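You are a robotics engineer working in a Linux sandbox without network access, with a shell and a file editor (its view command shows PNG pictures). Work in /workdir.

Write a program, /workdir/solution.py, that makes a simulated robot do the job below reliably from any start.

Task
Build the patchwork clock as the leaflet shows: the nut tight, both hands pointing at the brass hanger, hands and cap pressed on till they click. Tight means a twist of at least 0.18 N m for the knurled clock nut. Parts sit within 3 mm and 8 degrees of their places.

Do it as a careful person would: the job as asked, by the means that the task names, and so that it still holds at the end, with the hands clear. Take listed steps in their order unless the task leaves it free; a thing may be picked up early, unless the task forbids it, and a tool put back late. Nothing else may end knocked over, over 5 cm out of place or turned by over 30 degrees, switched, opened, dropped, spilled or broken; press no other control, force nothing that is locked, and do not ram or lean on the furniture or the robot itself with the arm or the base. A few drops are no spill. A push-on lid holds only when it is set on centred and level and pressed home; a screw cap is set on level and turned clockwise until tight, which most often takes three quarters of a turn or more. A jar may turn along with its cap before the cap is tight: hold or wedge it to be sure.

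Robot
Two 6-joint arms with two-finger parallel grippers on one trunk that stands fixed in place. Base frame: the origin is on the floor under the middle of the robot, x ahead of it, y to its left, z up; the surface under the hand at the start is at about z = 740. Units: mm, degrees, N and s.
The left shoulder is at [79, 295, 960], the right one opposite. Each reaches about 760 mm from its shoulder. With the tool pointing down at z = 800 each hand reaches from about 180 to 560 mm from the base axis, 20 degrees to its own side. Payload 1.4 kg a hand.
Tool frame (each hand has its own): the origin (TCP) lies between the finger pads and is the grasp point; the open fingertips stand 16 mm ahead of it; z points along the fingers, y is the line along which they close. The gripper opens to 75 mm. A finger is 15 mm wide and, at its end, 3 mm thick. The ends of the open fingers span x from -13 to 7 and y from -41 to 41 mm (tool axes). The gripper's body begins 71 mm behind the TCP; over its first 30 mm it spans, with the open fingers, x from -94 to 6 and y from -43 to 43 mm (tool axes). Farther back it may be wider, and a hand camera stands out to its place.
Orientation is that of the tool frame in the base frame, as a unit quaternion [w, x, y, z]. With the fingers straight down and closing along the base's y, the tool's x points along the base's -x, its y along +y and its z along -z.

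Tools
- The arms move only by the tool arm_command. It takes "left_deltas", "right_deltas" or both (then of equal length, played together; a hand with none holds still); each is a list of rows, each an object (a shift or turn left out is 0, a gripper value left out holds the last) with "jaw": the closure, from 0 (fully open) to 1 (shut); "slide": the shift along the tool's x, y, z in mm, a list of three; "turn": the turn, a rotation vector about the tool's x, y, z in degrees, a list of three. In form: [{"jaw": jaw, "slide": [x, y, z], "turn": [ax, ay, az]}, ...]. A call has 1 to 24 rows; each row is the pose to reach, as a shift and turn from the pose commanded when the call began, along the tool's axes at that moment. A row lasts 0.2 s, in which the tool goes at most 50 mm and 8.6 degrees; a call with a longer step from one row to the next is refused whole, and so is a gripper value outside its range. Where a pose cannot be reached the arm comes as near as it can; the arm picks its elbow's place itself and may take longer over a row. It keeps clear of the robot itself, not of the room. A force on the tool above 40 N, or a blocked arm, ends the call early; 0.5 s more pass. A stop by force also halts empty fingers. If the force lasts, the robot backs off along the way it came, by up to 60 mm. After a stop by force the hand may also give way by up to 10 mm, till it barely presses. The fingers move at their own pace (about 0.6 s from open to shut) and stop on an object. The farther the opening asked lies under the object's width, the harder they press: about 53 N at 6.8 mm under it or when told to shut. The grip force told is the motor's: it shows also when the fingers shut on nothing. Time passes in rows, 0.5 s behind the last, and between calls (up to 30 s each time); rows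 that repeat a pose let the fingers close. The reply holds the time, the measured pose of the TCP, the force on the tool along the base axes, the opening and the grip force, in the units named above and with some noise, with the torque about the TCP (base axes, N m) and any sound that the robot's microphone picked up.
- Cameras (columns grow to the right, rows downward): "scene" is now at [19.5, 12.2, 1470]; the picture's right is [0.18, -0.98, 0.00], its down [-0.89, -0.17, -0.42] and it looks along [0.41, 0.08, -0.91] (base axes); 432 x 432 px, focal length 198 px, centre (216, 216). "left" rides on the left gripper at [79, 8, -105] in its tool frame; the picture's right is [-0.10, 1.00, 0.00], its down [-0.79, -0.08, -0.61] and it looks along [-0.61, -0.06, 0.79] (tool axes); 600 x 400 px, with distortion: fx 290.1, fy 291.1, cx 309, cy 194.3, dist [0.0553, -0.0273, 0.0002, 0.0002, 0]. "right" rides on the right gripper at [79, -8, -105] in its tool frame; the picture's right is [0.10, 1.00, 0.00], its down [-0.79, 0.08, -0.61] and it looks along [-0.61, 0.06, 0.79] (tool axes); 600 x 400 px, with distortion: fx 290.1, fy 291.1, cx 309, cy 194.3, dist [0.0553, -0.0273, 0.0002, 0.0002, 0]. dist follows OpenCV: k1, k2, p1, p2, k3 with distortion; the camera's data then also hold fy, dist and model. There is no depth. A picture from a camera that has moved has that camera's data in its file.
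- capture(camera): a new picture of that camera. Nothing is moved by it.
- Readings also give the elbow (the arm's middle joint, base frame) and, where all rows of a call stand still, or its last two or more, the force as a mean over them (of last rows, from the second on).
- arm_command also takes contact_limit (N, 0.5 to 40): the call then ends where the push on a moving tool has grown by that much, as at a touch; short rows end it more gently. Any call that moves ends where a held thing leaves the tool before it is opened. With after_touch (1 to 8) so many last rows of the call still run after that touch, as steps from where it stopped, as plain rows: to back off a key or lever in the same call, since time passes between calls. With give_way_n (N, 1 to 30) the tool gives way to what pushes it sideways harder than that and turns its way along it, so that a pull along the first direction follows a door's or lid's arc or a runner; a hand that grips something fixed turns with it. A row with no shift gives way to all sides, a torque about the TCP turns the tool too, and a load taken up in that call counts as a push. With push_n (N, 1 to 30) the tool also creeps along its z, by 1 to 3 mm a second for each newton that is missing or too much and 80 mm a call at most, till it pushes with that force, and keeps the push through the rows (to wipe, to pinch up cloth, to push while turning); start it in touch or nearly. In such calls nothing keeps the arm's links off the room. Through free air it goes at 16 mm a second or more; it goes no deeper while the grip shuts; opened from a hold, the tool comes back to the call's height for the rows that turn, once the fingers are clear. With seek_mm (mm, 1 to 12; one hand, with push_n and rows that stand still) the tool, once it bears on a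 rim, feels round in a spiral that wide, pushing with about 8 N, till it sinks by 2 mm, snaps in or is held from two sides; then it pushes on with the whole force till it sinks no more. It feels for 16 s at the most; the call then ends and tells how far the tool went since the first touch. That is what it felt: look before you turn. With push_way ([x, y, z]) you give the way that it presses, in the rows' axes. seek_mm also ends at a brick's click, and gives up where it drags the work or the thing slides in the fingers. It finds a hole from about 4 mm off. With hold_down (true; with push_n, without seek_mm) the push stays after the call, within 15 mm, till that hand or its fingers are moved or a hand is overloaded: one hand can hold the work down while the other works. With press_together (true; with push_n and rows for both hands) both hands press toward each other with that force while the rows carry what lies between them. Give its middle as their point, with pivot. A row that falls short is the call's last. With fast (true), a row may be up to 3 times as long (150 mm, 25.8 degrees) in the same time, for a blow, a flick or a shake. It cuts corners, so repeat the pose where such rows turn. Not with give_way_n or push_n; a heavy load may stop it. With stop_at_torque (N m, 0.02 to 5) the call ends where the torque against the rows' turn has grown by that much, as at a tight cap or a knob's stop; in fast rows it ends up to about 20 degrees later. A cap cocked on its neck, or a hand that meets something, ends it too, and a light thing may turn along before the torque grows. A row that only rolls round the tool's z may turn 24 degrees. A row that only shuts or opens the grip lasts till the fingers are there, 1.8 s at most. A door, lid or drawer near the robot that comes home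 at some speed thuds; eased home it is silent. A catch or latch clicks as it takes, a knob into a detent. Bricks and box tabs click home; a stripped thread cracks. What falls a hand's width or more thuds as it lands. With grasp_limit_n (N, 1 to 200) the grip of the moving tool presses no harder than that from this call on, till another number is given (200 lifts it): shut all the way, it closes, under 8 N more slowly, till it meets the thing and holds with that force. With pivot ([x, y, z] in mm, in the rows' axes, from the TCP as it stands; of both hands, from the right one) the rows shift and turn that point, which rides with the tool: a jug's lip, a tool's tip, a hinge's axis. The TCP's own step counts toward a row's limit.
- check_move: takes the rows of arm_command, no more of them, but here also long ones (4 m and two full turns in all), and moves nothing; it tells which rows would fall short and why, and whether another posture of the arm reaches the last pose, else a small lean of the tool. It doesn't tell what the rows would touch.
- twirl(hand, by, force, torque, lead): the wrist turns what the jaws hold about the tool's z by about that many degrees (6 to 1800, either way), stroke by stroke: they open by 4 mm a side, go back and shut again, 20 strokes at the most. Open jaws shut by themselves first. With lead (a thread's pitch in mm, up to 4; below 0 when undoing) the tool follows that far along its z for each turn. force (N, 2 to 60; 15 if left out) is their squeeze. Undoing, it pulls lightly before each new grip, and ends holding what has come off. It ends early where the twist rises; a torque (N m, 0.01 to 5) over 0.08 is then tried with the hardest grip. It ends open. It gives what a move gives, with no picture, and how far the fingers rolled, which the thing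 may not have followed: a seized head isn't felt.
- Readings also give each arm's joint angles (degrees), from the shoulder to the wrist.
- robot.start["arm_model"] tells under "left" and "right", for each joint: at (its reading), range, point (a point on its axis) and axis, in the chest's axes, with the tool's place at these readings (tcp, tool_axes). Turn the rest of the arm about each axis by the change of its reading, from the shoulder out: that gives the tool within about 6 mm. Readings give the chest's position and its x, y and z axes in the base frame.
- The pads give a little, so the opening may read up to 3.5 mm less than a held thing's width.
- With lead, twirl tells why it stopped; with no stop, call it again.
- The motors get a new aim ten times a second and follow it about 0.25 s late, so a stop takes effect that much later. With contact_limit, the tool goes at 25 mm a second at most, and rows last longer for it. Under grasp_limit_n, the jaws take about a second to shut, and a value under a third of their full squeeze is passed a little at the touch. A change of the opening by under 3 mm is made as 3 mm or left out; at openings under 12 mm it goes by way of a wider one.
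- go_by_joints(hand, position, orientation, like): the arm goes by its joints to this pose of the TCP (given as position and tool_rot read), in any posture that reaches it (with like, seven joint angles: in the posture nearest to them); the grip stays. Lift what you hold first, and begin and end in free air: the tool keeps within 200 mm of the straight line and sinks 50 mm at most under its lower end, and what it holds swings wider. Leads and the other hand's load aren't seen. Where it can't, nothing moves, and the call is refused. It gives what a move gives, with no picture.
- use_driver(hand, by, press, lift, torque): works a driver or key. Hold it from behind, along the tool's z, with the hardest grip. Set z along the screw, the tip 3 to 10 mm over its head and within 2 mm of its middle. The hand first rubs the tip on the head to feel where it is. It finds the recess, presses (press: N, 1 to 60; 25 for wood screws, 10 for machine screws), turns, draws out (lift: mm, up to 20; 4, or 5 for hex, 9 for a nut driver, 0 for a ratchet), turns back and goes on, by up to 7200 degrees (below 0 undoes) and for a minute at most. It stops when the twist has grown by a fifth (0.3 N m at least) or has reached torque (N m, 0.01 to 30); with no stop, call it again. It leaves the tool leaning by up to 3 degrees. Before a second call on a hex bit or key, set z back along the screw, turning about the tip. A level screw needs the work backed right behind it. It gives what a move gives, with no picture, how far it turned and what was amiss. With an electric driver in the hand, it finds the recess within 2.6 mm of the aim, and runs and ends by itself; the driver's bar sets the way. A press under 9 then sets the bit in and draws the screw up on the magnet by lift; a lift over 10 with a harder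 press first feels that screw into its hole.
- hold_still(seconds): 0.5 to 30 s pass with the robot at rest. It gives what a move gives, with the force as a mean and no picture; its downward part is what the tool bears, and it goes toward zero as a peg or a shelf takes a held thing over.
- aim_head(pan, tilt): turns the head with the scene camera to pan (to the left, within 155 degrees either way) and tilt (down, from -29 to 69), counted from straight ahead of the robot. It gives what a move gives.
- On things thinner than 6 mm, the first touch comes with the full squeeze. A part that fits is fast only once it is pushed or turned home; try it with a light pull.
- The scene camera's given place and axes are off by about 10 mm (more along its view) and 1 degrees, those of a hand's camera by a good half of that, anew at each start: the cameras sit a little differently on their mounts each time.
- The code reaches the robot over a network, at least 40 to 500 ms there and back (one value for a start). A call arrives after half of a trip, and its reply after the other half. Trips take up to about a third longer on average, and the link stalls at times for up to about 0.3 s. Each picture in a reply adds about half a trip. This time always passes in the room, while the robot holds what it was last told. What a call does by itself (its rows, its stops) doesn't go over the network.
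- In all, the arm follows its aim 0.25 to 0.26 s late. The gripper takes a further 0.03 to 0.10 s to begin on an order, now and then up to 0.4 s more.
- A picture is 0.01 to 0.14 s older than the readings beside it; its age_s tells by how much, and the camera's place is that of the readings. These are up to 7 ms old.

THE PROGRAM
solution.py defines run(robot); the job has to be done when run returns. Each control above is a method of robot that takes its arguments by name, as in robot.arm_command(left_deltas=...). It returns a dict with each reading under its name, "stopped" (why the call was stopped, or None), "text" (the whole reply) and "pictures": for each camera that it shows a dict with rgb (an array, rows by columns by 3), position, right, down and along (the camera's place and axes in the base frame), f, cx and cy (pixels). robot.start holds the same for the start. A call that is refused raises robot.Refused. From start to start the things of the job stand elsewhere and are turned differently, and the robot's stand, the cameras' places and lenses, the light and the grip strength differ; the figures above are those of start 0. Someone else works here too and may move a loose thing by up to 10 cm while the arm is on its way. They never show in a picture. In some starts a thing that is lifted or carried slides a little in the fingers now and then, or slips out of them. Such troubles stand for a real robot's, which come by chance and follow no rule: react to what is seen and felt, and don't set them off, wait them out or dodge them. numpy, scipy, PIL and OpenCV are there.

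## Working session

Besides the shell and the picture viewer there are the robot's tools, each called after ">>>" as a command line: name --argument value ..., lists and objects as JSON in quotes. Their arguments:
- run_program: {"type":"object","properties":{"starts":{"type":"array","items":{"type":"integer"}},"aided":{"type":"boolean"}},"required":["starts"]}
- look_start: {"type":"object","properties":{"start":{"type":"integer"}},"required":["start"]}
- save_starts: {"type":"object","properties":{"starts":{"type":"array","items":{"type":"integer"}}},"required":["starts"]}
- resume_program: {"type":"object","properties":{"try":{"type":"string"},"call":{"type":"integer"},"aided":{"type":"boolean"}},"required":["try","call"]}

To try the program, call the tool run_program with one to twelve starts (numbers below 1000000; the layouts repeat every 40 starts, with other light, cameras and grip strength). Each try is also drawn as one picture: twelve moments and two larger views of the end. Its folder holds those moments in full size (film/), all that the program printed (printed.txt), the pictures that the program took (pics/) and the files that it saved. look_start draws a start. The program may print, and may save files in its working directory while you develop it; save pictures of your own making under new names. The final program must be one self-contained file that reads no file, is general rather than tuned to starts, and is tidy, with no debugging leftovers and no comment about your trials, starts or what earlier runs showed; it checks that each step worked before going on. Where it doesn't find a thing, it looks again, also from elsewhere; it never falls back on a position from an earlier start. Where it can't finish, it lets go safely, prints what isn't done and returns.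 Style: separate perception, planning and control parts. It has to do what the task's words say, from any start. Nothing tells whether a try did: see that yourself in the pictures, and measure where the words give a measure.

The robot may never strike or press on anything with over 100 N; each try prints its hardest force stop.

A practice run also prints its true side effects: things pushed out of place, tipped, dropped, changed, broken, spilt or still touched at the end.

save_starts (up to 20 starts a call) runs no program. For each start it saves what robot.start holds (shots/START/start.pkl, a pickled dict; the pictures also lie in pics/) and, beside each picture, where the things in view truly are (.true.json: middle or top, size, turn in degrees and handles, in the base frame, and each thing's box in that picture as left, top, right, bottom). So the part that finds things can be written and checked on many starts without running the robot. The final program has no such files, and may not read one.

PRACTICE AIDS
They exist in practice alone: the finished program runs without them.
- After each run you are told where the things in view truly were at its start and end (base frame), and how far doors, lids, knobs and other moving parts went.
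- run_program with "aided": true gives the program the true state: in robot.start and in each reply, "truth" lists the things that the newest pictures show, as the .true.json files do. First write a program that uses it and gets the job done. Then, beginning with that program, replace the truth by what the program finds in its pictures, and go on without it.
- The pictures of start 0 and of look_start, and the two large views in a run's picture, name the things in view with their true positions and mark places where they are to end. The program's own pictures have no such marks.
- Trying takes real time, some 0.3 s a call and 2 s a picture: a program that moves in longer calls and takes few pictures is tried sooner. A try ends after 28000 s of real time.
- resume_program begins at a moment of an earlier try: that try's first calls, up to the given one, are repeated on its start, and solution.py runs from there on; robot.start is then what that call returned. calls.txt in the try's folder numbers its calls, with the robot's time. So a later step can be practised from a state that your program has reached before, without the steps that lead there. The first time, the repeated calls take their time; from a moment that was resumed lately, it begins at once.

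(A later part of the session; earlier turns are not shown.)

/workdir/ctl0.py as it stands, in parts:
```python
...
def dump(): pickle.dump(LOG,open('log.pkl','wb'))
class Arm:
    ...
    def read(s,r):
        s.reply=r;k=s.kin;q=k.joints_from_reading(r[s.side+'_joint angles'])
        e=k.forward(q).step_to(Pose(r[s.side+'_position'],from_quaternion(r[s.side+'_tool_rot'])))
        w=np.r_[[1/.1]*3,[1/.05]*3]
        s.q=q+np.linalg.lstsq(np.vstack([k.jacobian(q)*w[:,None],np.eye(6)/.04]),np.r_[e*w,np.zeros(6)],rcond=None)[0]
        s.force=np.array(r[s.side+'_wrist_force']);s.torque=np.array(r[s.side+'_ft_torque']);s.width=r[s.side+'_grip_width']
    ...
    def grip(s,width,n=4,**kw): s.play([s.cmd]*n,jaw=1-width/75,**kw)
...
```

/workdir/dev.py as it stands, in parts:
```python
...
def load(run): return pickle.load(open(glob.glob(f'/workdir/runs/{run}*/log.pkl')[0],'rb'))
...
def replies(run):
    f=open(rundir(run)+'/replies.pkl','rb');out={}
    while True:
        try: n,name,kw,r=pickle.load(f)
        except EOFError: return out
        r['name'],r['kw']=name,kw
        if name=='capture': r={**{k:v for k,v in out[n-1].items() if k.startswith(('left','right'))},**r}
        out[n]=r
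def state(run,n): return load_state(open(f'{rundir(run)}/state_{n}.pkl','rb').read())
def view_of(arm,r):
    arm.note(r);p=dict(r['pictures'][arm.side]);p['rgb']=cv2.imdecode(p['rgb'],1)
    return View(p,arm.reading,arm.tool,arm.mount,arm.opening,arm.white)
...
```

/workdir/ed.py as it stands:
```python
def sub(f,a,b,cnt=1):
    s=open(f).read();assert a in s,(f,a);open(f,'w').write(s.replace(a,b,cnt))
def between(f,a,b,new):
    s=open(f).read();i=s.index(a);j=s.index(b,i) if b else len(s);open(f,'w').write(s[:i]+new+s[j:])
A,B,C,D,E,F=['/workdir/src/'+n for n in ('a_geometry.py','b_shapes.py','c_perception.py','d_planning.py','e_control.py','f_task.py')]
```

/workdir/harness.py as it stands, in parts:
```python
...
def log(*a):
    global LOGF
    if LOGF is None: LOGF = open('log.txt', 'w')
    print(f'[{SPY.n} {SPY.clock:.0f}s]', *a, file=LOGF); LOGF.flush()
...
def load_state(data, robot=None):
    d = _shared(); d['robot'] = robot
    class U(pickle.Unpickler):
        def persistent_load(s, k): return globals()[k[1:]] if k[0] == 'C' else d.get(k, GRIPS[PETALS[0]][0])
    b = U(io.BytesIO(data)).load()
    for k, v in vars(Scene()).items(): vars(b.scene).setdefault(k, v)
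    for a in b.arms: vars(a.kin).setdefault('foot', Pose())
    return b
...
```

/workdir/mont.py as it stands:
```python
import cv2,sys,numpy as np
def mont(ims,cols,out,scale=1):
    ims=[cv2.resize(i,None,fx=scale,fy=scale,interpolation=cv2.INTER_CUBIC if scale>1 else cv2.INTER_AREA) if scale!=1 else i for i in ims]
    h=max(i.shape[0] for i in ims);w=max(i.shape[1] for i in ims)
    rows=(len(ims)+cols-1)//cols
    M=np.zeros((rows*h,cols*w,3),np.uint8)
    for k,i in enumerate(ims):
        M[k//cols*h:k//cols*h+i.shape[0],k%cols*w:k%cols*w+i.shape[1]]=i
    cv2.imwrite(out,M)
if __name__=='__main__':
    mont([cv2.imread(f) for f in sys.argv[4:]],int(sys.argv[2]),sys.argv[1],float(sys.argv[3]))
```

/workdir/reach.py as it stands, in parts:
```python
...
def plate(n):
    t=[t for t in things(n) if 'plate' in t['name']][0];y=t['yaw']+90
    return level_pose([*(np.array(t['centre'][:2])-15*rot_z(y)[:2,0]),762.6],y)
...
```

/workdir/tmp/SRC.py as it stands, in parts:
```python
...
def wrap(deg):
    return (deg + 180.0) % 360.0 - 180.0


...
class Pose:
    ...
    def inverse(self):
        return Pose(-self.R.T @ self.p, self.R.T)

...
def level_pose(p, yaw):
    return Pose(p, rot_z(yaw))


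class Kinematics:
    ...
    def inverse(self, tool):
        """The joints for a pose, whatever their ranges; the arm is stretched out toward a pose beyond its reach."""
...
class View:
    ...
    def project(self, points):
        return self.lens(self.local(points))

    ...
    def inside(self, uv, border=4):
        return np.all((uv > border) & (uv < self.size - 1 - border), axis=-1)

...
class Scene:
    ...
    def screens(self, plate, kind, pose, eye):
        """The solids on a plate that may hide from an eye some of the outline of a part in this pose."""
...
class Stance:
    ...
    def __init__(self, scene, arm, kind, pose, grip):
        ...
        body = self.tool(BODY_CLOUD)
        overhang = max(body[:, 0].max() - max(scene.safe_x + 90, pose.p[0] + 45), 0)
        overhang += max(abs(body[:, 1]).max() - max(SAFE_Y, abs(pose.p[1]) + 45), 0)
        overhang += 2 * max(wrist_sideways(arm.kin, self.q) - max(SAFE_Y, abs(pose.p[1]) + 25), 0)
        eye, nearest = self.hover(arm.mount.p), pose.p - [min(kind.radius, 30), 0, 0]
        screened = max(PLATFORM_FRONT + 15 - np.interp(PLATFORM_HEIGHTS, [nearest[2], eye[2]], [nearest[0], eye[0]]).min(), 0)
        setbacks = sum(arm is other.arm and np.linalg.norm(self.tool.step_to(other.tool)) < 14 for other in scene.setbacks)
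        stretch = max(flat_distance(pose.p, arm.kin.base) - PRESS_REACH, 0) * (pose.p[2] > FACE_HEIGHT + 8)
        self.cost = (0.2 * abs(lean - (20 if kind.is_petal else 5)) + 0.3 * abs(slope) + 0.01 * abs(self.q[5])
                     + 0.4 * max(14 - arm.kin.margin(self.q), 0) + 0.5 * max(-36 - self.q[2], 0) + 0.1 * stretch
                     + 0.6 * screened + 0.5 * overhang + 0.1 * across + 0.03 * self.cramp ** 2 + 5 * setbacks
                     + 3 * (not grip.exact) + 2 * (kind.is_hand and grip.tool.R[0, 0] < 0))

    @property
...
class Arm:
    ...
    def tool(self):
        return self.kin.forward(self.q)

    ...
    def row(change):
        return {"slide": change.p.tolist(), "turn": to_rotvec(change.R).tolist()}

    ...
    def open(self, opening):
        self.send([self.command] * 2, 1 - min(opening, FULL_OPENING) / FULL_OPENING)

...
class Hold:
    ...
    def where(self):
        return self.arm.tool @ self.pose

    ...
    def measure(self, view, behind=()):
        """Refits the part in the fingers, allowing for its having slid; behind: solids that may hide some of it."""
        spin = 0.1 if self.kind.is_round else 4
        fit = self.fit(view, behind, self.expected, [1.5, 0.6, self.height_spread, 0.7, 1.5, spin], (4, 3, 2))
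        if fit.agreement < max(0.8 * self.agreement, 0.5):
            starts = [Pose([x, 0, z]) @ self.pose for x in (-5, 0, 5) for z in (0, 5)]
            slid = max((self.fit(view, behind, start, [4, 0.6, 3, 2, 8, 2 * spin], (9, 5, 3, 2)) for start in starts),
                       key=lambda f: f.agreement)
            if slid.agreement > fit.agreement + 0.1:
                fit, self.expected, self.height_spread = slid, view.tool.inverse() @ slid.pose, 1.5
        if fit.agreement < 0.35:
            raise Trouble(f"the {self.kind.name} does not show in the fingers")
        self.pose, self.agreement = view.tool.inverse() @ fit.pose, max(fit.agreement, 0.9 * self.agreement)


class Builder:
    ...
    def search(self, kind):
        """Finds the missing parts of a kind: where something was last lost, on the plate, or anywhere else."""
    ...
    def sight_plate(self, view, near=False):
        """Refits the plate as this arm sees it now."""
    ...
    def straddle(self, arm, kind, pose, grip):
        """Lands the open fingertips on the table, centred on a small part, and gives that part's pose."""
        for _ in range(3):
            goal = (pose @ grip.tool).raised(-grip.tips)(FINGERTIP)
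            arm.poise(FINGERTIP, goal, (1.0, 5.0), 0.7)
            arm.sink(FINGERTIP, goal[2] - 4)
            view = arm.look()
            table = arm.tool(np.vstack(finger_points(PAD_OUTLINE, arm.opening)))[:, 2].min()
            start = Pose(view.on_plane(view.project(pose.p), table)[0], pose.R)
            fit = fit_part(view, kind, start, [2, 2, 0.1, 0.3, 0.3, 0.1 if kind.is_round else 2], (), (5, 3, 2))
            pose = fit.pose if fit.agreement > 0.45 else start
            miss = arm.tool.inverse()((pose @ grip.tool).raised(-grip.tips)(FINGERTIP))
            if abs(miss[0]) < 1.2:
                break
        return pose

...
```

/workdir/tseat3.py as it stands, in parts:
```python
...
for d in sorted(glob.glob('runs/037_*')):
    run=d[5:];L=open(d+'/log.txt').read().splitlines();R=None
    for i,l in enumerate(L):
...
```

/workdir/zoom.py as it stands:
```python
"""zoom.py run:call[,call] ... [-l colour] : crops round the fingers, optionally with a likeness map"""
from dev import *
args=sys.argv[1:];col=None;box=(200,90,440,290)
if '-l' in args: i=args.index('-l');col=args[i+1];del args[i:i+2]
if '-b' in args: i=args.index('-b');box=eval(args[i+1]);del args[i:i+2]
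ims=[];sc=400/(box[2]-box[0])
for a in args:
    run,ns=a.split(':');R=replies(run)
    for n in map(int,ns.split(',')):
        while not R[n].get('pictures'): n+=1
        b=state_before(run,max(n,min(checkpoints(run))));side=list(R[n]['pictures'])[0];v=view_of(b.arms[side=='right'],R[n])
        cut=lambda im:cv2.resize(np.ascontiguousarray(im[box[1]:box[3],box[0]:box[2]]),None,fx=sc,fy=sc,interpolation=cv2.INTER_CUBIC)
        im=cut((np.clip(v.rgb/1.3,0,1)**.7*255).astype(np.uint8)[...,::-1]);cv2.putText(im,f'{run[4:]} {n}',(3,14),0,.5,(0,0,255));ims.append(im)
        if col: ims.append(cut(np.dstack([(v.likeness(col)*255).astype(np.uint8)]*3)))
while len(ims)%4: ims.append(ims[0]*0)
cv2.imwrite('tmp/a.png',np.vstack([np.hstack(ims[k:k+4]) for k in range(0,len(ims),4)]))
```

```bash
cd /workdir && cat > mkhand.py <<'EOF'
from dev import *
import re
out=[]
for d in sorted(glob.glob('runs/03[4678]_*')):
    run=d[5:];L=open(d+'/log.txt').read()
    cps=[int(n) for n in re.findall(r'CHECKPOINT (\d+) fit_on_shaft',L)]
    R=None
    for c in cps:
        b=state(run,c)
        if not b.hold.kind.is_hand: continue
        R=R or replies(run)
        caps=[];truth=None
        for n in range(c,c+8):
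            if n not in R: break
            truth=R[n].get('truth') or truth
            if R[n]['name']=='capture': caps.append((n,R[n],truth))
        out.append((run,c,open(f'{d}/state_{c}.pkl','rb').read(),caps[:3]))
pickle.dump(out,open('tmp/hands.pkl','wb'));print(len(out))
EOF
time python mkhand.py
cat > thold.py <<'EOF'
from dev import *
errs=[]
for run,c,st,caps in pickle.load(open('tmp/hands.pkl','rb')):
    b=load_state(st);h=b.hold;row=[]
    skew=wrap(h.grip.tool.inverse().yaw)
    for k,(n,r,T) in enumerate(caps):
        v=view_of(h.arm,r)
        try:
            b.sight_plate(v,k>0);h.measure(v,b.scene.screens(b.scene.plate,h.kind,h.where,v.camera.p))
        except Trouble as e: row.append(str(e));continue
        P=[t for t in T if 'plate' in t['name']];H=[t for t in T if h.kind.name in t['name']]
        mine=wrap(h.where.yaw-b.scene.plate.yaw)
        if P and H: e=wrap(mine-(H[0]['yaw']-P[0]['yaw']));row.append(f'{e:5.1f}');last=e
        else: row.append(f'({mine:4.1f})');last=None
        row[-1]+=f' ag{h.agreement:.2f}'
    if last is not None: errs.append(last)
    print(run,c,h.kind.name[:4],'grip yaw %.0f lean %.0f'%(skew,h.grip.lean),*row,'<<<' if last and abs(last)>2.5 else '')
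errs=np.array(errs);print(len(errs),errs.mean(),errs.std(),abs(errs).max())
EOF
time python thold.py
```

```text
75
034_start0 435 hour grip yaw -160 lean 5  -0.9 ag1.00   0.2 ag1.00  -0.1 ag1.00 
034_start0 523 hour grip yaw -160 lean 5   0.1 ag0.96   0.2 ag0.98   0.5 ag0.89 
034_start1 397 hour grip yaw -160 lean 5   0.8 ag0.98   0.3 ag0.98   0.8 ag1.00 
034_start3 487 hour grip yaw -22 lean 25  -0.4 ag0.94  -0.5 ag0.95  -0.2 ag0.94 
034_start3 581 hour grip yaw -21 lean 20  -1.0 ag0.92  -0.9 ag0.92  -0.3 ag0.85 
036_start0 1047 hour grip yaw -160 lean 5  -0.3 ag1.00   0.2 ag0.98   0.2 ag1.00 
036_start0 1173 hour grip yaw -160 lean -10  -0.3 ag0.87  -0.2 ag0.78 
036_start0 1256 minu grip yaw 160 lean 5 (-1.6) ag1.00 (-0.4) ag1.00 ( 1.2) ag1.00 
036_start0 1364 minu grip yaw 160 lean -10 ( 1.5) ag1.00 ( 0.3) ag0.94 ( 0.3) ag1.00 
036_start1 961 hour grip yaw -160 lean 5   1.2 ag0.95   0.9 ag1.00   1.0 ag0.98 
036_start1 1066 hour grip yaw -160 lean -10   0.9 ag0.85   2.5 ag0.76   3.0 ag0.69 <<<
036_start1 1119 minu grip yaw -156 lean 35 ( 0.4) ag1.00 (-0.2) ag1.00 ( 0.4) ag1.00 
036_start10 1121 hour grip yaw 160 lean 5  -0.1 ag0.96   0.0 ag1.00  -0.6 ag1.00 
036_start10 1272 hour grip yaw -180 lean 5  -0.4 ag0.77  -0.2 ag0.79  -0.1 ag0.75 
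036_start10 1395 hour grip yaw -160 lean 5   0.2 ag0.94  -0.2 ag0.94  -0.2 ag0.84 
036_start10 1504 hour grip yaw 160 lean 0  -1.5 ag1.00  -1.1 ag1.00  -0.7 ag1.00 
036_start10 1613 hour grip yaw 159 lean 15  -2.1 ag0.96  -1.9 ag1.00  -2.0 ag0.98 
036_start12 1118 hour grip yaw -180 lean 5  -0.1 ag0.80  -0.0 ag0.83  -0.0 ag0.74 
036_start12 1352 minu grip yaw 160 lean 5 (-1.6) ag1.00 (-0.1) ag1.00 (-0.1) ag1.00 
036_start3 920 hour grip yaw -20 lean 5  -0.2 ag0.93  -0.2 ag0.90   0.0 ag0.90 
036_start4 1652 hour grip yaw 160 lean 5  -0.8 ag0.96  -0.3 ag1.00  -1.0 ag1.00 
036_start5 1282 hour grip yaw 160 lean 5  -1.3 ag1.00  -1.5 ag1.00  -0.5 ag1.00 
036_start5 1411 hour grip yaw -180 lean 5   0.6 ag0.81   0.2 ag0.83  -0.3 ag0.86 
036_start5 1533 hour grip yaw 20 lean 0   0.6 ag0.94   1.1 ag0.94   1.0 ag0.94 
036_start5 1652 hour grip yaw 160 lean 5  -1.5 ag0.98  -1.8 ag0.98  -0.9 ag0.98 
036_start6 848 hour grip yaw 160 lean 5  -0.6 ag0.95  -0.7 ag1.00   0.1 ag1.00 
036_start6 985 hour grip yaw 160 lean 5  -1.7 ag1.00  -0.7 ag1.00  -0.8 ag0.93 
036_start6 1102 hour grip yaw -180 lean 5   0.0 ag0.93  -0.6 ag0.92  -0.0 ag0.88 
036_start6 1218 minu grip yaw -180 lean -5 ( 1.9) ag0.96 ( 0.7) ag0.95 ( 0.1) ag0.95 
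036_start6 1352 minu grip yaw -160 lean 0 ( 0.2) ag1.00 (-0.4) ag1.00 (-0.5) ag1.00 
036_start8 1245 hour grip yaw 20 lean 5   0.9 ag0.95   1.3 ag0.89   1.2 ag0.95 
036_start8 1351 hour grip yaw 0 lean 5  -0.0 ag0.96   0.2 ag0.96   0.3 ag0.93 
036_start8 1465 hour grip yaw -20 lean 5  -0.4 ag0.93   0.1 ag0.96   0.1 ag0.96 
036_start8 1578 hour grip yaw 21 lean 20   0.5 ag0.91   1.0 ag0.97   1.0 ag0.93 
036_start8 1671 minu grip yaw 20 lean -5 (-1.9) ag0.90 (-0.2) ag0.90 (-0.2) ag0.87 
036_start9 996 hour grip yaw -20 lean 5  -0.4 ag0.91  -0.1 ag0.90  -0.7 ag0.92 
036_start9 1187 minu grip yaw 158 lean -25 ( 0.7) ag0.89 ( 0.3) ag1.00 ( 0.1) ag1.00 
036_start9 1302 minu grip yaw 160 lean -10 (-0.4) ag0.92 ( 0.2) ag1.00 ( 0.1) ag1.00 
037_start1 829 hour grip yaw -160 lean 5  -0.0 ag1.00   0.1 ag1.00   0.1 ag1.00 
037_start1 876 minu grip yaw -156 lean 35 ( 0.7) ag0.98 ( 0.0) ag0.98 ( 0.3) ag1.00 
037_start10 992 hour grip yaw -20 lean 5   0.4 ag0.90  -0.4 ag0.96  -0.2 ag0.91 
037_start10 1038 minu grip yaw -160 lean 5 ( 0.0) ag0.96 ( 0.1) ag0.95 (-0.3) ag1.00 
037_start11 974 hour grip yaw 160 lean 5  -0.6 ag1.00  -0.4 ag0.98  -0.5 ag1.00 
037_start11 1046 minu grip yaw 160 lean 5 ( 0.4) ag0.96 ( 0.5) ag0.95 ( 0.6) ag0.88 
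037_start12 1317 hour grip yaw 160 lean 5  -0.9 ag1.00  -0.6 ag1.00  -1.0 ag1.00 
037_start12 1393 minu grip yaw 160 lean 5 ( 1.0) ag1.00 ( 0.2) ag1.00 ( 0.8) ag1.00 
037_start3 961 hour grip yaw -22 lean 25  -0.3 ag0.92  -0.9 ag0.97  -0.7 ag0.98 
037_start3 1034 minu grip yaw -20 lean 5 ( 0.5) ag0.89 ( 0.4) ag0.91 ( 0.5) ag0.86 
037_start4 907 hour grip yaw 160 lean 5  -0.2 ag0.94  -0.5 ag1.00   0.2 ag1.00 
037_start4 971 minu grip yaw 160 lean 5 (-0.3) ag1.00 (-0.0) ag0.93 ( 0.3) ag1.00 
037_start5 980 hour grip yaw 160 lean 5  -1.1 ag1.00  -0.5 ag1.00  -0.5 ag1.00 
037_start7 1080 hour grip yaw 160 lean 5   0.1 ag1.00  -0.5 ag1.00  -0.5 ag1.00 
037_start7 1150 minu grip yaw 160 lean 5 ( 1.1) ag0.97 ( 0.3) ag0.95 ( 0.2) ag1.00 
037_start8 1009 hour grip yaw 20 lean 5   0.5 ag0.98   1.2 ag0.94   1.1 ag0.91 
037_start8 1085 minu grip yaw 20 lean 5 ( 0.6) ag0.91 (-0.5) ag0.92 (-0.1) ag0.90 
037_start9 933 hour grip yaw -20 lean 0   0.2 ag0.97   0.2 ag0.93 
037_start9 1019 minu grip yaw 159 lean -20 ( 0.0) ag1.00 ( 0.3) ag0.90 ( 0.1) ag0.94 
038_start0 882 hour grip yaw -160 lean 5  -0.4 ag0.98   0.7 ag1.00   0.0 ag0.98 
038_start0 955 minu grip yaw 160 lean 5 (-1.1) ag0.94 (-0.5) ag0.88 ( 0.4) ag0.95 
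038_start13 918 hour grip yaw 160 lean 5  -0.9 ag1.00  -1.2 ag1.00  -0.9 ag1.00 
038_start13 994 minu grip yaw 160 lean 5 (-1.5) ag0.97 ( 0.5) ag1.00 ( 1.1) ag1.00 
038_start15 1298 hour grip yaw 160 lean 5  -0.4 ag0.98  -0.4 ag0.96  -0.7 ag0.94 
038_start15 1396 minu grip yaw 160 lean 5 (-2.6) ag0.95 ( 0.2) ag1.00 ( 0.4) ag0.90 
038_start16 841 hour grip yaw 160 lean 5  -0.9 ag1.00  -0.5 ag1.00  -0.7 ag0.97 
038_start16 913 minu grip yaw 160 lean 5 (-0.7) ag1.00 ( 0.4) ag1.00 ( 1.3) ag1.00 
038_start19 1196 hour grip yaw 20 lean 5   1.0 ag0.94   0.9 ag0.98   1.3 ag0.94 
038_start19 1266 minu grip yaw 20 lean 5 ( 0.9) ag0.96 (-0.2) ag0.97 (-0.1) ag0.96 
038_start2 1043 hour grip yaw -20 lean 5  -0.4 ag0.94  -0.7 ag0.87   0.0 ag0.92 
038_start2 1130 minu grip yaw 21 lean 20 (-1.6) ag0.87 (-0.3) ag0.92 (-0.0) ag0.92 
038_start4 961 hour grip yaw 160 lean 5  -1.0 ag0.98  -0.4 ag0.98  -0.9 ag1.00 
038_start4 1043 minu grip yaw 160 lean 5 ( 1.3) ag1.00 ( 0.4) ag1.00 ( 0.2) ag1.00 
038_start5 866 hour grip yaw 160 lean 5  10.5 ag0.89   9.9 ag0.80  11.1 ag0.87 <<<
038_start5 978 minu grip yaw 160 lean 5 (-1.1) ag1.00 (-0.3) ag0.92 ( 0.8) ag1.00 
038_start6 828 hour grip yaw 160 lean 5  -0.6 ag0.98  -0.2 ag1.00  -0.9 ag0.98 
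038_start6 895 minu grip yaw 160 lean 5 (-0.6) ag1.00 ( 0.1) ag1.00 ( 0.5) ag1.00 
48 0.1451851742182395 1.7845626683508609 11.056196810275281
real	0m10.680s
user	0m7.848s
sys	0m2.470s

real	0m35.236s
user	0m35.166s
sys	0m0.412s
```

```bash
cd /workdir && cat > tmp/e1.py <<'EOF'
from ed import *
sub(F,'''        fit = self.fit(view, behind, self.expected, [1.5, 0.6, self.height_spread, 0.7, 1.5, spin], (4, 3, 2))
''','''        starts = [self.expected @ level_pose([0, 0, 0], yaw) for yaw in ((0, -9, 9) if self.kind.is_hand else [0])]
        fit = max((self.fit(view, behind, start, [1.5, 0.6, self.height_spread, 0.7, 1.5, spin], (4, 3, 2))
                   for start in starts), key=lambda f: f.points * f.agreement)
''')
sub(F,"[2, 2, 0.1, 0.3, 0.3, 0.1 if kind.is_round else 2]","[2, 2, 0.1, 0.3, 0.3, 0.1]")
EOF
PYTHONPATH=. python tmp/e1.py && python thold.py | awk '{print}' | grep -E "<<<|^[0-9]+ |minu" | tail -40
```

```text
036_start0 1256 minu grip yaw 160 lean 5 ( 9.0) ag0.95 (-0.8) ag1.00 ( 1.2) ag1.00 
036_start0 1364 minu grip yaw 160 lean -10 ( 2.0) ag1.00 ( 1.3) ag1.00 ( 0.3) ag1.00 
036_start1 1119 minu grip yaw -156 lean 35 ( 0.4) ag1.00 (-0.2) ag1.00 ( 0.4) ag1.00 
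036_start12 1352 minu grip yaw 160 lean 5 (-1.6) ag1.00 (-0.1) ag1.00 (-0.1) ag1.00 
036_start6 1218 minu grip yaw -180 lean -5 ( 1.9) ag0.96 ( 0.7) ag0.95 ( 0.1) ag0.95 
036_start6 1352 minu grip yaw -160 lean 0 ( 0.2) ag1.00 (-0.4) ag1.00 (-0.5) ag1.00 
036_start8 1671 minu grip yaw 20 lean -5 (-1.9) ag0.90 (-0.2) ag0.90 (-0.2) ag0.87 
036_start9 1187 minu grip yaw 158 lean -25 ( 9.4) ag1.00 ( 0.3) ag1.00 ( 8.7) ag1.00 
036_start9 1302 minu grip yaw 160 lean -10 (-0.4) ag0.92 ( 0.2) ag1.00 ( 0.1) ag1.00 
037_start1 876 minu grip yaw -156 lean 35 ( 0.7) ag0.98 ( 0.0) ag0.98 ( 0.3) ag1.00 
037_start10 1038 minu grip yaw -160 lean 5 ( 0.0) ag0.96 ( 0.1) ag0.95 (-0.3) ag1.00 
037_start11 1046 minu grip yaw 160 lean 5 ( 0.8) ag1.00 ( 1.0) ag1.00 ( 0.6) ag0.90 
037_start12 1393 minu grip yaw 160 lean 5 ( 1.0) ag1.00 ( 0.2) ag1.00 ( 0.8) ag1.00 
037_start3 1034 minu grip yaw -20 lean 5 ( 0.5) ag0.89 ( 0.4) ag0.91 ( 0.5) ag0.86 
037_start4 971 minu grip yaw 160 lean 5 (-0.3) ag1.00 (-0.0) ag0.93 ( 0.3) ag1.00 
037_start7 1150 minu grip yaw 160 lean 5 ( 1.1) ag0.97 ( 0.3) ag0.95 ( 1.3) ag1.00 
037_start8 1085 minu grip yaw 20 lean 5 ( 0.6) ag0.91 (-0.5) ag0.92 (-0.1) ag0.90 
037_start9 1019 minu grip yaw 159 lean -20 ( 0.0) ag1.00 ( 0.3) ag0.90 ( 0.1) ag0.94 
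038_start0 955 minu grip yaw 160 lean 5 (-1.1) ag0.94 (-0.5) ag0.88 ( 0.4) ag0.95 
038_start13 994 minu grip yaw 160 lean 5 (-0.8) ag1.00 ( 1.1) ag1.00 ( 1.1) ag1.00 
038_start15 1396 minu grip yaw 160 lean 5 (-2.6) ag0.95 ( 0.2) ag1.00 ( 0.4) ag0.90 
038_start16 913 minu grip yaw 160 lean 5 (-0.7) ag1.00 ( 0.9) ag1.00 ( 1.3) ag1.00 
038_start19 1266 minu grip yaw 20 lean 5 ( 0.9) ag0.96 (-0.2) ag0.97 (-0.1) ag0.96 
038_start2 1130 minu grip yaw 21 lean 20 (-1.6) ag0.87 (-0.3) ag0.92 (-0.0) ag0.92 
038_start4 1043 minu grip yaw 160 lean 5 ( 1.3) ag1.00 ( 0.4) ag1.00 ( 0.2) ag1.00 
038_start5 978 minu grip yaw 160 lean 5 (-1.1) ag1.00 (-0.3) ag0.92 ( 0.8) ag1.00 
038_start6 895 minu grip yaw 160 lean 5 (-0.6) ag1.00 ( 0.1) ag1.00 ( 0.5) ag1.00 
48 -0.09288471098091004 0.7324629775047834 2.121422688534693
```

```bash
cd /workdir && python zoom.py 036_start0:1257 036_start9:1188 038_start5:979 036_start6:1219,1103 036_start12:1119 038_start19:1267 036_start8:1352 -b 180,130,460,370
```

```text
(no output)
```

View /workdir/tmp/a.png

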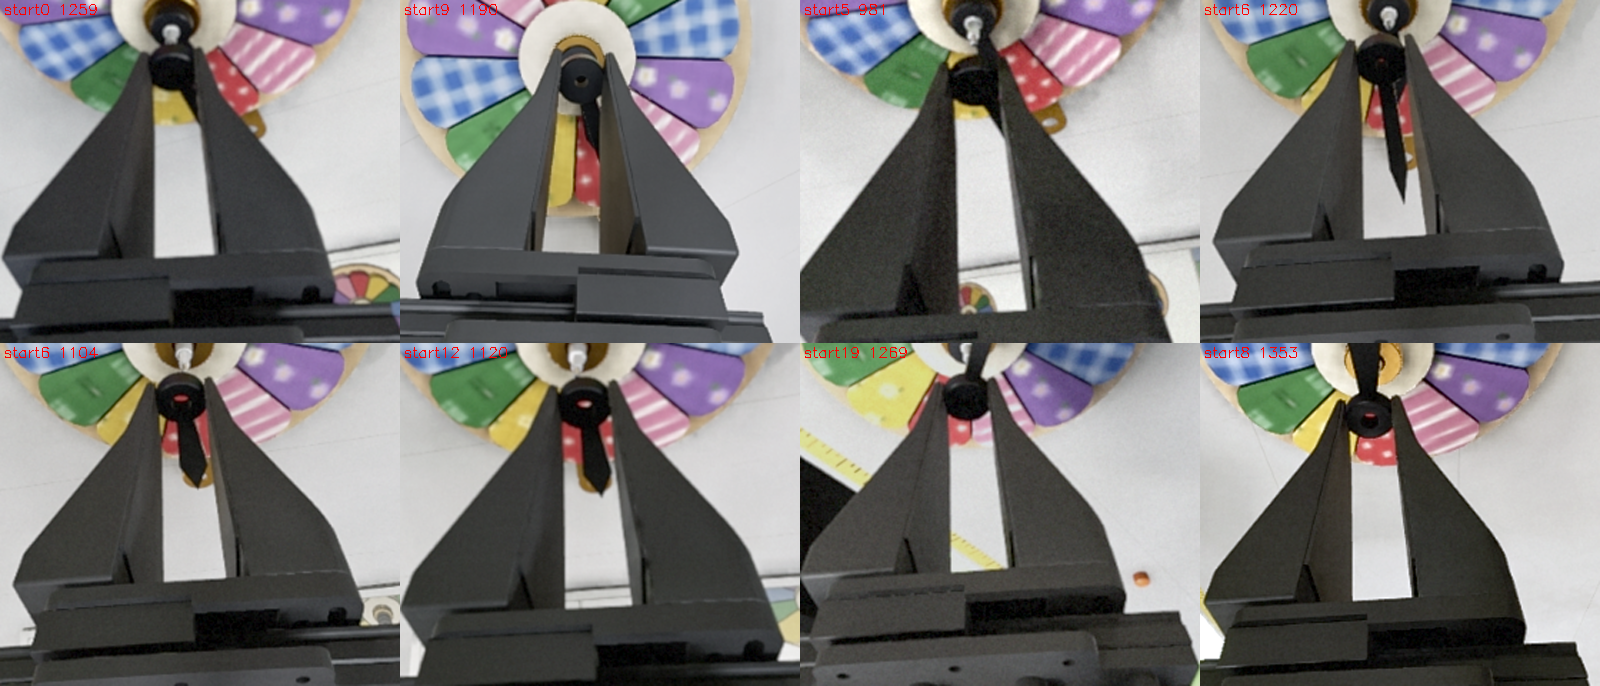

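```bash
cd /workdir && cat > tmp/e1.py <<'EOF'
from ed import *
sub(F,'''        starts = [self.expected @ level_pose([0, 0, 0], yaw) for yaw in ((0, -9, 9) if self.kind.is_hand else [0])]
        fit = max((self.fit(view, behind, start, [1.5, 0.6, self.height_spread, 0.7, 1.5, spin], (4, 3, 2))
                   for start in starts), key=lambda f: f.points * f.agreement)
''','''        fits = [self.fit(view, behind, self.expected @ level_pose([0, 0, 0], yaw),
                         [1.5, 0.6, self.height_spread, 0.7, 1.5, spin], (4, 3, 2))
                for yaw in ((0, -9, 9) if self.kind.is_hand else [0])]
        fit = max(fits, key=lambda f: f.points * f.agreement * (1.2 if f is fits[0] else 1))
''')
sub(D,'''                     + 3 * (not grip.exact) + 2 * (kind.is_hand and grip.tool.R[0, 0] < 0))
''','''                     + (blade_hidden if grip.exact else 3))
''')
sub(D,'''        self.cost = (0.2 * abs(lean''','''        blade_hidden = kind.is_hand * (2 if grip.tool.R[0, 0] < 0 else 8 * abs(grip.tool.R[1, 0]))
        self.cost = (0.2 * abs(lean''')
EOF
PYTHONPATH=. python tmp/e1.py && python thold.py | grep -E "<<<|^[0-9]+ |minu|038_start5" | tail -40
```

```text
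036_start0 1256 minu grip yaw 160 lean 5 (-1.6) ag1.00 (-0.4) ag1.00 ( 1.2) ag1.00 
036_start0 1364 minu grip yaw 160 lean -10 ( 1.5) ag1.00 ( 0.3) ag0.94 ( 0.3) ag1.00 
036_start1 1066 hour grip yaw -160 lean -10   0.9 ag0.85   2.5 ag0.76   3.0 ag0.69 <<<
036_start1 1119 minu grip yaw -156 lean 35 ( 0.4) ag1.00 (-0.2) ag1.00 ( 0.4) ag1.00 
036_start12 1352 minu grip yaw 160 lean 5 (-1.6) ag1.00 (-0.1) ag1.00 (-0.1) ag1.00 
036_start6 1218 minu grip yaw -180 lean -5 ( 1.9) ag0.96 ( 0.7) ag0.95 ( 0.1) ag0.95 
036_start6 1352 minu grip yaw -160 lean 0 ( 0.2) ag1.00 (-0.4) ag1.00 (-0.5) ag1.00 
036_start8 1671 minu grip yaw 20 lean -5 (-1.9) ag0.90 (-0.2) ag0.90 (-0.2) ag0.87 
036_start9 1187 minu grip yaw 158 lean -25 ( 0.7) ag0.89 ( 0.3) ag1.00 ( 0.1) ag1.00 
036_start9 1302 minu grip yaw 160 lean -10 (-0.4) ag0.92 ( 0.2) ag1.00 ( 0.1) ag1.00 
037_start1 876 minu grip yaw -156 lean 35 ( 0.7) ag0.98 ( 0.0) ag0.98 ( 0.3) ag1.00 
037_start10 1038 minu grip yaw -160 lean 5 ( 0.0) ag0.96 ( 0.1) ag0.95 (-0.3) ag1.00 
037_start11 1046 minu grip yaw 160 lean 5 ( 0.4) ag0.96 ( 0.5) ag0.95 ( 0.6) ag0.88 
037_start12 1393 minu grip yaw 160 lean 5 ( 1.0) ag1.00 ( 0.2) ag1.00 ( 0.8) ag1.00 
037_start3 1034 minu grip yaw -20 lean 5 ( 0.5) ag0.89 ( 0.4) ag0.91 ( 0.5) ag0.86 
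037_start4 971 minu grip yaw 160 lean 5 (-0.3) ag1.00 (-0.0) ag0.93 ( 0.3) ag1.00 
037_start7 1150 minu grip yaw 160 lean 5 ( 1.1) ag0.97 ( 0.3) ag0.95 ( 0.2) ag1.00 
037_start8 1085 minu grip yaw 20 lean 5 ( 0.6) ag0.91 (-0.5) ag0.92 (-0.1) ag0.90 
037_start9 1019 minu grip yaw 159 lean -20 ( 0.0) ag1.00 ( 0.3) ag0.90 ( 0.1) ag0.94 
038_start0 955 minu grip yaw 160 lean 5 (-1.1) ag0.94 (-0.5) ag0.88 ( 0.4) ag0.95 
038_start13 994 minu grip yaw 160 lean 5 (-1.5) ag0.97 ( 0.5) ag1.00 ( 1.1) ag1.00 
038_start15 1396 minu grip yaw 160 lean 5 (-2.6) ag0.95 ( 0.2) ag1.00 ( 0.4) ag0.90 
038_start16 913 minu grip yaw 160 lean 5 (-0.7) ag1.00 ( 0.4) ag1.00 ( 1.3) ag1.00 
038_start19 1266 minu grip yaw 20 lean 5 ( 0.9) ag0.96 (-0.2) ag0.97 (-0.1) ag0.96 
038_start2 1130 minu grip yaw 21 lean 20 (-1.6) ag0.87 (-0.3) ag0.92 (-0.0) ag0.92 
038_start4 1043 minu grip yaw 160 lean 5 ( 1.3) ag1.00 ( 0.4) ag1.00 ( 0.2) ag1.00 
038_start5 866 hour grip yaw 160 lean 5   0.2 ag1.00  -0.6 ag0.90   0.1 ag0.96 
038_start5 978 minu grip yaw 160 lean 5 (-1.1) ag1.00 (-0.3) ag0.92 ( 0.8) ag1.00 
038_start6 895 minu grip yaw 160 lean 5 (-0.6) ag1.00 ( 0.1) ag1.00 ( 0.5) ag1.00 
48 -0.0824314506001335 0.8078657341224622 2.95772196352641
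```

```bash
cd /workdir && ls shots/15 shots/15/pics; python - <<'EOF'
import json,glob,numpy as np
for s in range(20):
    T={}
    for f in glob.glob(f'shots/{s}/pics/*.true.json'):
        J=json.load(open(f))
        for t in (J if isinstance(J,list) else J.get('things',J)):
            T[t['name']+str(np.round(np.array(t.get('centre',t.get('top')))/5))]=t
    d=[]
    for t in T.values():
        c=np.array(t.get('centre',t.get('top')))
        d.append((round(min(np.hypot(c[0]-60,c[1]-y) for y in (-300,300))),t['name'][:18],c[:2].astype(int).tolist()))
    print(s,len(d),sorted(d)[::-1][:4])
EOF
grep -h " part " runs/038_start15/log.txt | head -20
```

```text
shots/15:
pics
start.pkl

shots/15/pics:
000_left.json
000_left.png
000_left.true.json
000_right.json
000_right.png
000_right.true.json
000_scene.json
000_scene.png
000_scene.true.json
0 16 [(634, 'yellow fabric peta', [652, -73]), (538, 'blue fabric petal', [540, -56]), (512, 'blue fabric petal', [540, 477]), (509, 'yellow fabric peta', [568, 270])]
1 16 [(525, 'blue fabric petal', [563, -151]), (480, 'yellow fabric peta', [534, -374]), (463, 'centre medallion', [496, 145]), (457, 'blue fabric petal', [515, 256])]
2 16 [(544, 'centre medallion', [601, 361]), (539, 'purple fabric peta', [596, -244]), (511, 'pink fabric petal', [551, -158]), (497, 'knurled clock nut', [472, 22])]
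3 16 [(631, 'pink fabric petal', [681, -188]), (551, 'red fabric petal', [599, 415]), (549, 'green fabric petal', [573, -105]), (529, 'green fabric petal', [588, 336])]
4 16 [(550, 'yellow fabric peta', [551, 52]), (521, 'pink fabric petal', [562, 160]), (520, 'pink fabric petal', [513, -44]), (502, 'blue fabric petal', [561, -276])]
5 16 [(607, 'blue fabric petal', [633, -100]), (600, 'pink fabric petal', [646, 427]), (586, 'green fabric petal', [640, 218]), (579, 'knurled clock nut', [618, 146])]
6 16 [(580, 'pink fabric petal', [600, -87]), (566, 'red fabric petal', [616, -193]), (565, 'blue fabric petal', [625, 315]), (532, 'red fabric petal', [580, 410])]
7 16 [(515, 'purple fabric peta', [575, -289]), (512, 'pink fabric petal', [557, -175]), (418, 'yellow fabric peta', [456, -434]), (416, 'green fabric petal', [435, 480])]
8 16 [(537, 'red fabric petal', [589, 395]), (513, 'knurled clock nut', [541, 479]), (508, 'pink fabric petal', [564, -240]), (489, 'clock back plate', [504, 95])]
9 16 [(567, 'knurled clock nut', [623, 367]), (560, 'blue fabric petal', [586, -107]), (550, 'blue fabric petal', [577, 113]), (518, 'yellow fabric peta', [568, 201])]
10 16 [(567, 'red fabric petal', [620, 390]), (540, 'yellow fabric peta', [555, 84]), (490, 'pink fabric petal', [547, -245]), (433, 'knurled clock nut', [480, 196])]
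11 16 [(509, 'pink fabric petal', [562, 213]), (505, 'knurled clock nut', [550, 422]), (454, 'red fabric petal', [466, -96]), (452, 'green fabric petal', [460, 510])]
12 16 [(643, 'blue fabric petal', [658, 63]), (609, 'yellow fabric peta', [606, -31]), (589, 'yellow fabric peta', [649, 287]), (582, 'knurled clock nut', [592, 536])]
13 16 [(598, 'pink fabric petal', [623, -98]), (441, 'green fabric petal', [386, -3]), (439, 'red fabric petal', [396, 583]), (435, 'centre medallion', [475, 429])]
14 16 [(631, 'red fabric petal', [623, -16]), (608, 'yellow fabric peta', [640, 116]), (578, 'purple fabric peta', [599, 509]), (569, 'blue fabric petal', [592, -97])]
15 16 [(692, 'yellow fabric peta', [695, -25]), (632, 'pink fabric petal', [692, 317]), (553, 'blue fabric petal', [591, -147]), (517, 'pink fabric petal', [524, -72])]
16 16 [(573, 'centre medallion', [593, 509]), (530, 'green fabric petal', [569, 152]), (433, 'pink fabric petal', [464, -143]), (432, 'pink fabric petal', [461, 461])]
17 16 [(625, 'knurled clock nut', [685, 306]), (592, 'red fabric petal', [594, -44]), (532, 'red fabric petal', [572, 443]), (522, 'clock back plate', [555, 135])]
18 16 [(594, 'pink fabric petal', [654, -311]), (565, 'green fabric petal', [620, -226]), (542, 'yellow fabric peta', [557, -84]), (539, 'pink fabric petal', [583, 169])]
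19 16 [(651, 'pink fabric petal', [651, -26]), (600, 'green fabric petal', [657, -242]), (576, 'pink fabric petal', [575, 559]), (571, 'blue fabric petal', [564, -32])]
[75 170s]  part purple petal [368.1   -7.65 740.  ] -12
[75 170s]  part green petal [454.12 290.96 740.  ] -33
[75 170s]  part nut [370.2 199.6 740. ] 0
[75 170s]  part yellow petal [694.84 -22.71 740.  ] -158
[75 170s]  part blue petal [ 591.82 -148.31  740.  ] 30
[75 170s]  part purple petal [353.15  96.21 740.  ] 104
[75 170s]  part pink petal [524.92 -73.09 740.  ] -17
[75 170s]  part pink petal [693.68 320.12 740.  ] -115
[75 170s]  part blue petal [565.64 330.87 740.  ] -145
[75 170s]  part green petal [ 445.18 -272.71  740.  ] 146
[75 170s]  part minute hand [ 517.36 -253.25  740.  ] 97
[75 170s]  part hour hand [393.02 -80.27 740.  ] -110
[75 170s]  part red petal [ 535.95 -338.04  740.  ] 134
[75 170s]  part yellow petal [502.26 426.2  740.  ] 17
[75 170s]  part cap [ 751.5  -129.66  740.  ] 0
[75 170s]  part red petal [515.61 506.36 740.  ] -52
[75 170s]  part medallion [351.15 392.68 740.  ] 0
```

>>> look_start --start 15

```text
clock: 0.0
left_position: [310.2, 247.5, 966.9]
left_tool_rot: [0.004, 0.001, 1.0, 0.005]
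left_wrist_force: [-1.0, -0.5, -1.3]
left_ft_torque: [0.0, 0.03, -0.02]
left_grip_width: 74.9
left_gripper_force: 0.0
left_joint angles: [10.5, 5.6, 0.0, 101.6, 72.5, 90.7, 10.4]
left_elbow: [104.8, 292.0, 1223.0]
right_position: [289.1, -424.9, 995.6]
right_tool_rot: [-0.003, 0.005, 1.0, -0.003]
right_wrist_force: [0.0, 0.8, 0.5]
right_ft_torque: [0.01, 0.0, 0.01]
right_grip_width: 74.9
right_gripper_force: 0.1
right_joint angles: [-24.4, 6.4, 0.0, 94.4, 79.4, 90.4, -23.9]
right_elbow: [105.1, -320.0, 1222.0]
chest position: [0.1, -0.0, 960.1]
chest axes: [[1.0, -0.0002, 0.0], [0.0002, 1.0, 0.0], [0.0, 0.0, 1.0]]
head pan, tilt: [4.4, 49.9]
pictures: runs/039_start15/pics/000_scene.png, runs/039_start15/pics/000_right.png, runs/039_start15/pics/000_left.png
```

View /workdir/runs/039_start15/pics/000_scene.png

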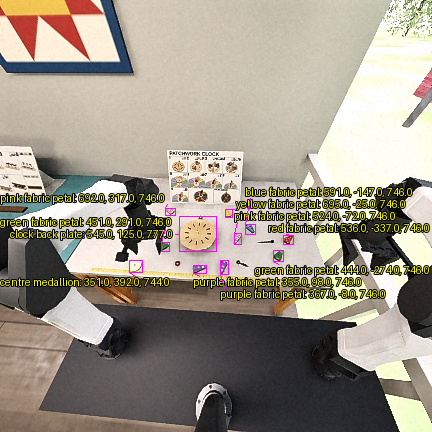

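```bash
cd /workdir && for d in runs/03[4678]_*; do echo -n "${d#runs/} "; grep -h "\]  part " $d/log.txt | head -17 | python3 -c "
import sys,re,math
o=[]
for l in sys.stdin:
    m=re.search(r'part (.*) \[ *([-\d.]+) +([-\d.]+)',l);x,y=float(m[2]),float(m[3]);o.append((round(min(math.hypot(x-60,y-s) for s in(-300,300))),m[1],round(x),round(y)))
print(len(o),sorted(o)[::-1][:2],'xmin',min(o,key=lambda t:t[2])[1:] if o else '', 'ymin',min(o,key=lambda t:t[3])[1:] if o else '')"; done | awk '{split($1,a,"_"); if(!(a[2] in s)){s[a[2]]=1;print}}'
```

```text
034_start0 17 [(627, 'yellow petal', 653, -96), (536, 'blue petal', 546, -74)] xmin ('purple petal', 332, 288) ymin ('cap', 586, -380)
034_start1 17 [(524, 'blue petal', 564, -155), (479, 'yellow petal', 532, -382)] xmin ('green petal', 222, 59) ymin ('pink petal', 427, -516)
034_start10 17 [(586, 'red petal', 638, 392), (554, 'yellow petal', 570, 84)] xmin ('green petal', 218, 31) ymin ('purple petal', 363, -488)
034_start11 17 [(514, 'pink petal', 563, 195), (513, 'nut', 561, 410)] xmin ('red petal', 213, 408) ymin ('green petal', 225, -387)
034_start17 17 [(623, 'nut', 683, 315), (598, 'red petal', 598, -39)] xmin ('minute hand', 329, -315) ymin ('minute hand', 329, -315)
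034_start2 17 [(553, 'medallion', 610, 355), (530, 'purple petal', 588, -253)] xmin ('hour hand', 186, -271) ymin ('red petal', 330, -413)
034_start3 16 [(644, 'pink petal', 694, -183), (561, 'red petal', 607, 426)] xmin ('pink petal', 281, 351) ymin ('minute hand', 411, -332)
034_start4 17 [(558, 'yellow petal', 558, 49), (531, 'pink petal', 572, 160)] xmin ('red petal', 218, 116) ymin ('minute hand', 435, -331)
034_start5 17 [(621, 'pink petal', 671, 413), (608, 'green petal', 660, 201)] xmin ('purple petal', 309, -419) ymin ('minute hand', 455, -469)
034_start6 17 [(629, 'cap', 673, -162), (595, 'pink petal', 610, -73)] xmin ('medallion', 306, 367) ymin ('hour hand', 355, -331)
034_start8 17 [(529, 'red petal', 579, 401), (509, 'nut', 533, 487)] xmin ('blue petal', 250, -97) ymin ('minute hand', 294, -360)
034_start9 17 [(577, 'nut', 635, 347), (564, 'blue petal', 585, 93)] xmin ('red petal', 256, 42) ymin ('minute hand', 322, -573)
036_start12 17 [(633, 'blue petal', 649, 67), (603, 'yellow petal', 599, -29)] xmin ('purple petal', 290, 173) ymin ('red petal', 501, -354)
036_start15 17 [(701, 'cap', 739, -128), (685, 'yellow petal', 687, -24)] xmin ('medallion', 336, 395) ymin ('red petal', 527, -337)
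037_start7 17 [(515, 'purple petal', 575, -290), (512, 'pink petal', 556, -176)] xmin ('purple petal', 194, 108) ymin ('yellow petal', 458, -435)
038_start13 17 [(598, 'pink petal', 624, -99), (586, 'cap', 631, -170)] xmin ('red petal', 214, -182) ymin ('purple petal', 307, -283)
038_start14 17 [(630, 'red petal', 623, -17), (610, 'yellow petal', 641, 115)] xmin ('nut', 297, 234) ymin ('green petal', 437, -383)
038_start16 17 [(578, 'medallion', 598, 511), (534, 'green petal', 573, 151)] xmin ('red petal', 202, 181) ymin ('hour hand', 249, -318)
038_start18 17 [(600, 'pink petal', 660, -310), (563, 'green petal', 618, -228)] xmin ('yellow petal', 167, 45) ymin ('hour hand', 303, -464)
038_start19 17 [(659, 'pink petal', 659, -25), (602, 'green petal', 659, -239)] xmin ('green petal', 332, 248) ymin ('minute hand', 516, -308)
```

```bash
cd /workdir && W=200 ./lg 038_start15 "TROUBLE|PLAN.*cap|SEARCH|INSPECT|SWEEP|STRAYS|SLIDE" | tail -40; python - <<'EOF'
from dev import *
R=replies('038_start15')
ns=[n for n in range(1,76) if R[n]['name']=='capture']
b=state('038_start15',75)
best=[]
for n in ns:
    side=list(R[n]['pictures'])[0];v=view_of(b.arms[side=='right'],R[n]);p=np.array([751,-130,744.])
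    if v.inside(v.project(p),60): best.append((np.linalg.norm(v.camera.p-p),n))
print(sorted(best)[:6])
mont([cv2.imdecode(list(R[n]['pictures'].values())[0]['rgb'],1)[...,::-1].copy() for _,n in sorted(best)[:2]],2,'tmp/a.png',1.3)
EOF
```

```text
[1561 3298s] SWEEP
[1578 3336s] STRAYS cap [([803.96, 221.41, 816.3 ], 82, -1]
[1578 3336s] PLAN (cap, left, lean, 35, exact, True, cramp 0, from, [285.22, 522.65, 740. ], to, [375.1 , 74.97, 809.5 ], seat, q, [ 39., 18., 59., -16., 20., -31.], [-36., 14., 41., 1., -3., 4.] 0.4s
[1581 3360s] TROUBLE in sight_part the cap is no longer there
[1581 3360s] SEARCH
[1581 3360s] INSPECT
[1588 3380s] STRAYS cap []
[1588 3380s] PLAN (cap, left, lean, 30, exact, True, cramp 0, from, [268.26, 516.91, 740. ], to, [375.1 , 74.97, 809.5 ], seat, q, [ 40., 18., 55., -3., 23., -46.], [-36., 17., 35., 9., -3., 4.] 0.5s
[1591 3388s] TROUBLE in sight_part the cap is no longer there
[1591 3388s] SEARCH
[1591 3388s] INSPECT
[1599 3407s] STRAYS cap []
[1599 3407s] PLAN (cap, left, lean, 45, exact, True, cramp 0, from, [113.89, 663.41, 740. ], to, [410., 300., 740.], RELAY, q, [ 69., 34., 31., 16., 45., -78.], [ -1., 24., 65., -43., 0., -0.] 1.5s
[1602 3420s] TROUBLE in sight_part the cap is no longer there
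[1602 3420s] SEARCH
[1602 3420s] INSPECT
[1602 3420s] STRAYS cap []
[1602 3420s] INSPECT
[1610 3445s] STRAYS cap []
[1610 3445s] SWEEP
[1627 3482s] STRAYS cap [([805.78, 224.91, 815.59], 14, -2]
[1627 3482s] PLAN (cap, left, lean, 5, exact, True, cramp 0, from, [ 273.17, -120.07, 740. ], to, [375.1 , 74.97, 809.5 ], seat, q, [-64., 61., -28., 52., -1., -4.], [-37., 35., 3., 47., -1., 4.] 0.6s
[1630 3505s] TROUBLE in sight_part the cap is no longer there
[1630 3505s] SEARCH
[1630 3505s] INSPECT
[1640 3531s] STRAYS cap []
[1640 3531s] INSPECT
[1650 3557s] STRAYS cap []
[1650 3557s] SWEEP
[1667 3596s] STRAYS cap [([803.67, 221.75, 816.91], 84, -2]
[1667 3596s] PLAN (cap, left, lean, 5, exact, True, cramp 0, from, [281.7 , 469.52, 740. ], to, [375.1 , 74.97, 809.5 ], seat, q, [35., 25., 41., 21., -2., 35.], [-37., 35., 3., 47., -1., 4.] 0.6s
[1670 3617s] TROUBLE in sight_part the cap is no longer there
[1670 3617s] SEARCH
[1670 3617s] INSPECT
[1676 3630s] STRAYS cap []
[1676 3630s] INSPECT
[1684 3650s] STRAYS cap []
[1684 3650s] SWEEP
[1701 3689s] STRAYS cap [([803.98, 220.78, 818.82], 81, -6]
[1701 3689s] TROUBLE in carry the cap is out of reachTraceback (most recent call last):
  File "<stdin>", line 4, in <module>
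  File "/workdir/dev.py", line 27, in state
    def state(run,n): return load_state(open(f'{rundir(run)}/state_{n}.pkl','rb').read())
                                        ~~~~^^^^^^^^^^^^^^^^^^^^^^^^^^^^^^^^^^^^^
FileNotFoundError: [Errno 2] No such file or directory: '/workdir/runs/038_start15/state_75.pkl'
```

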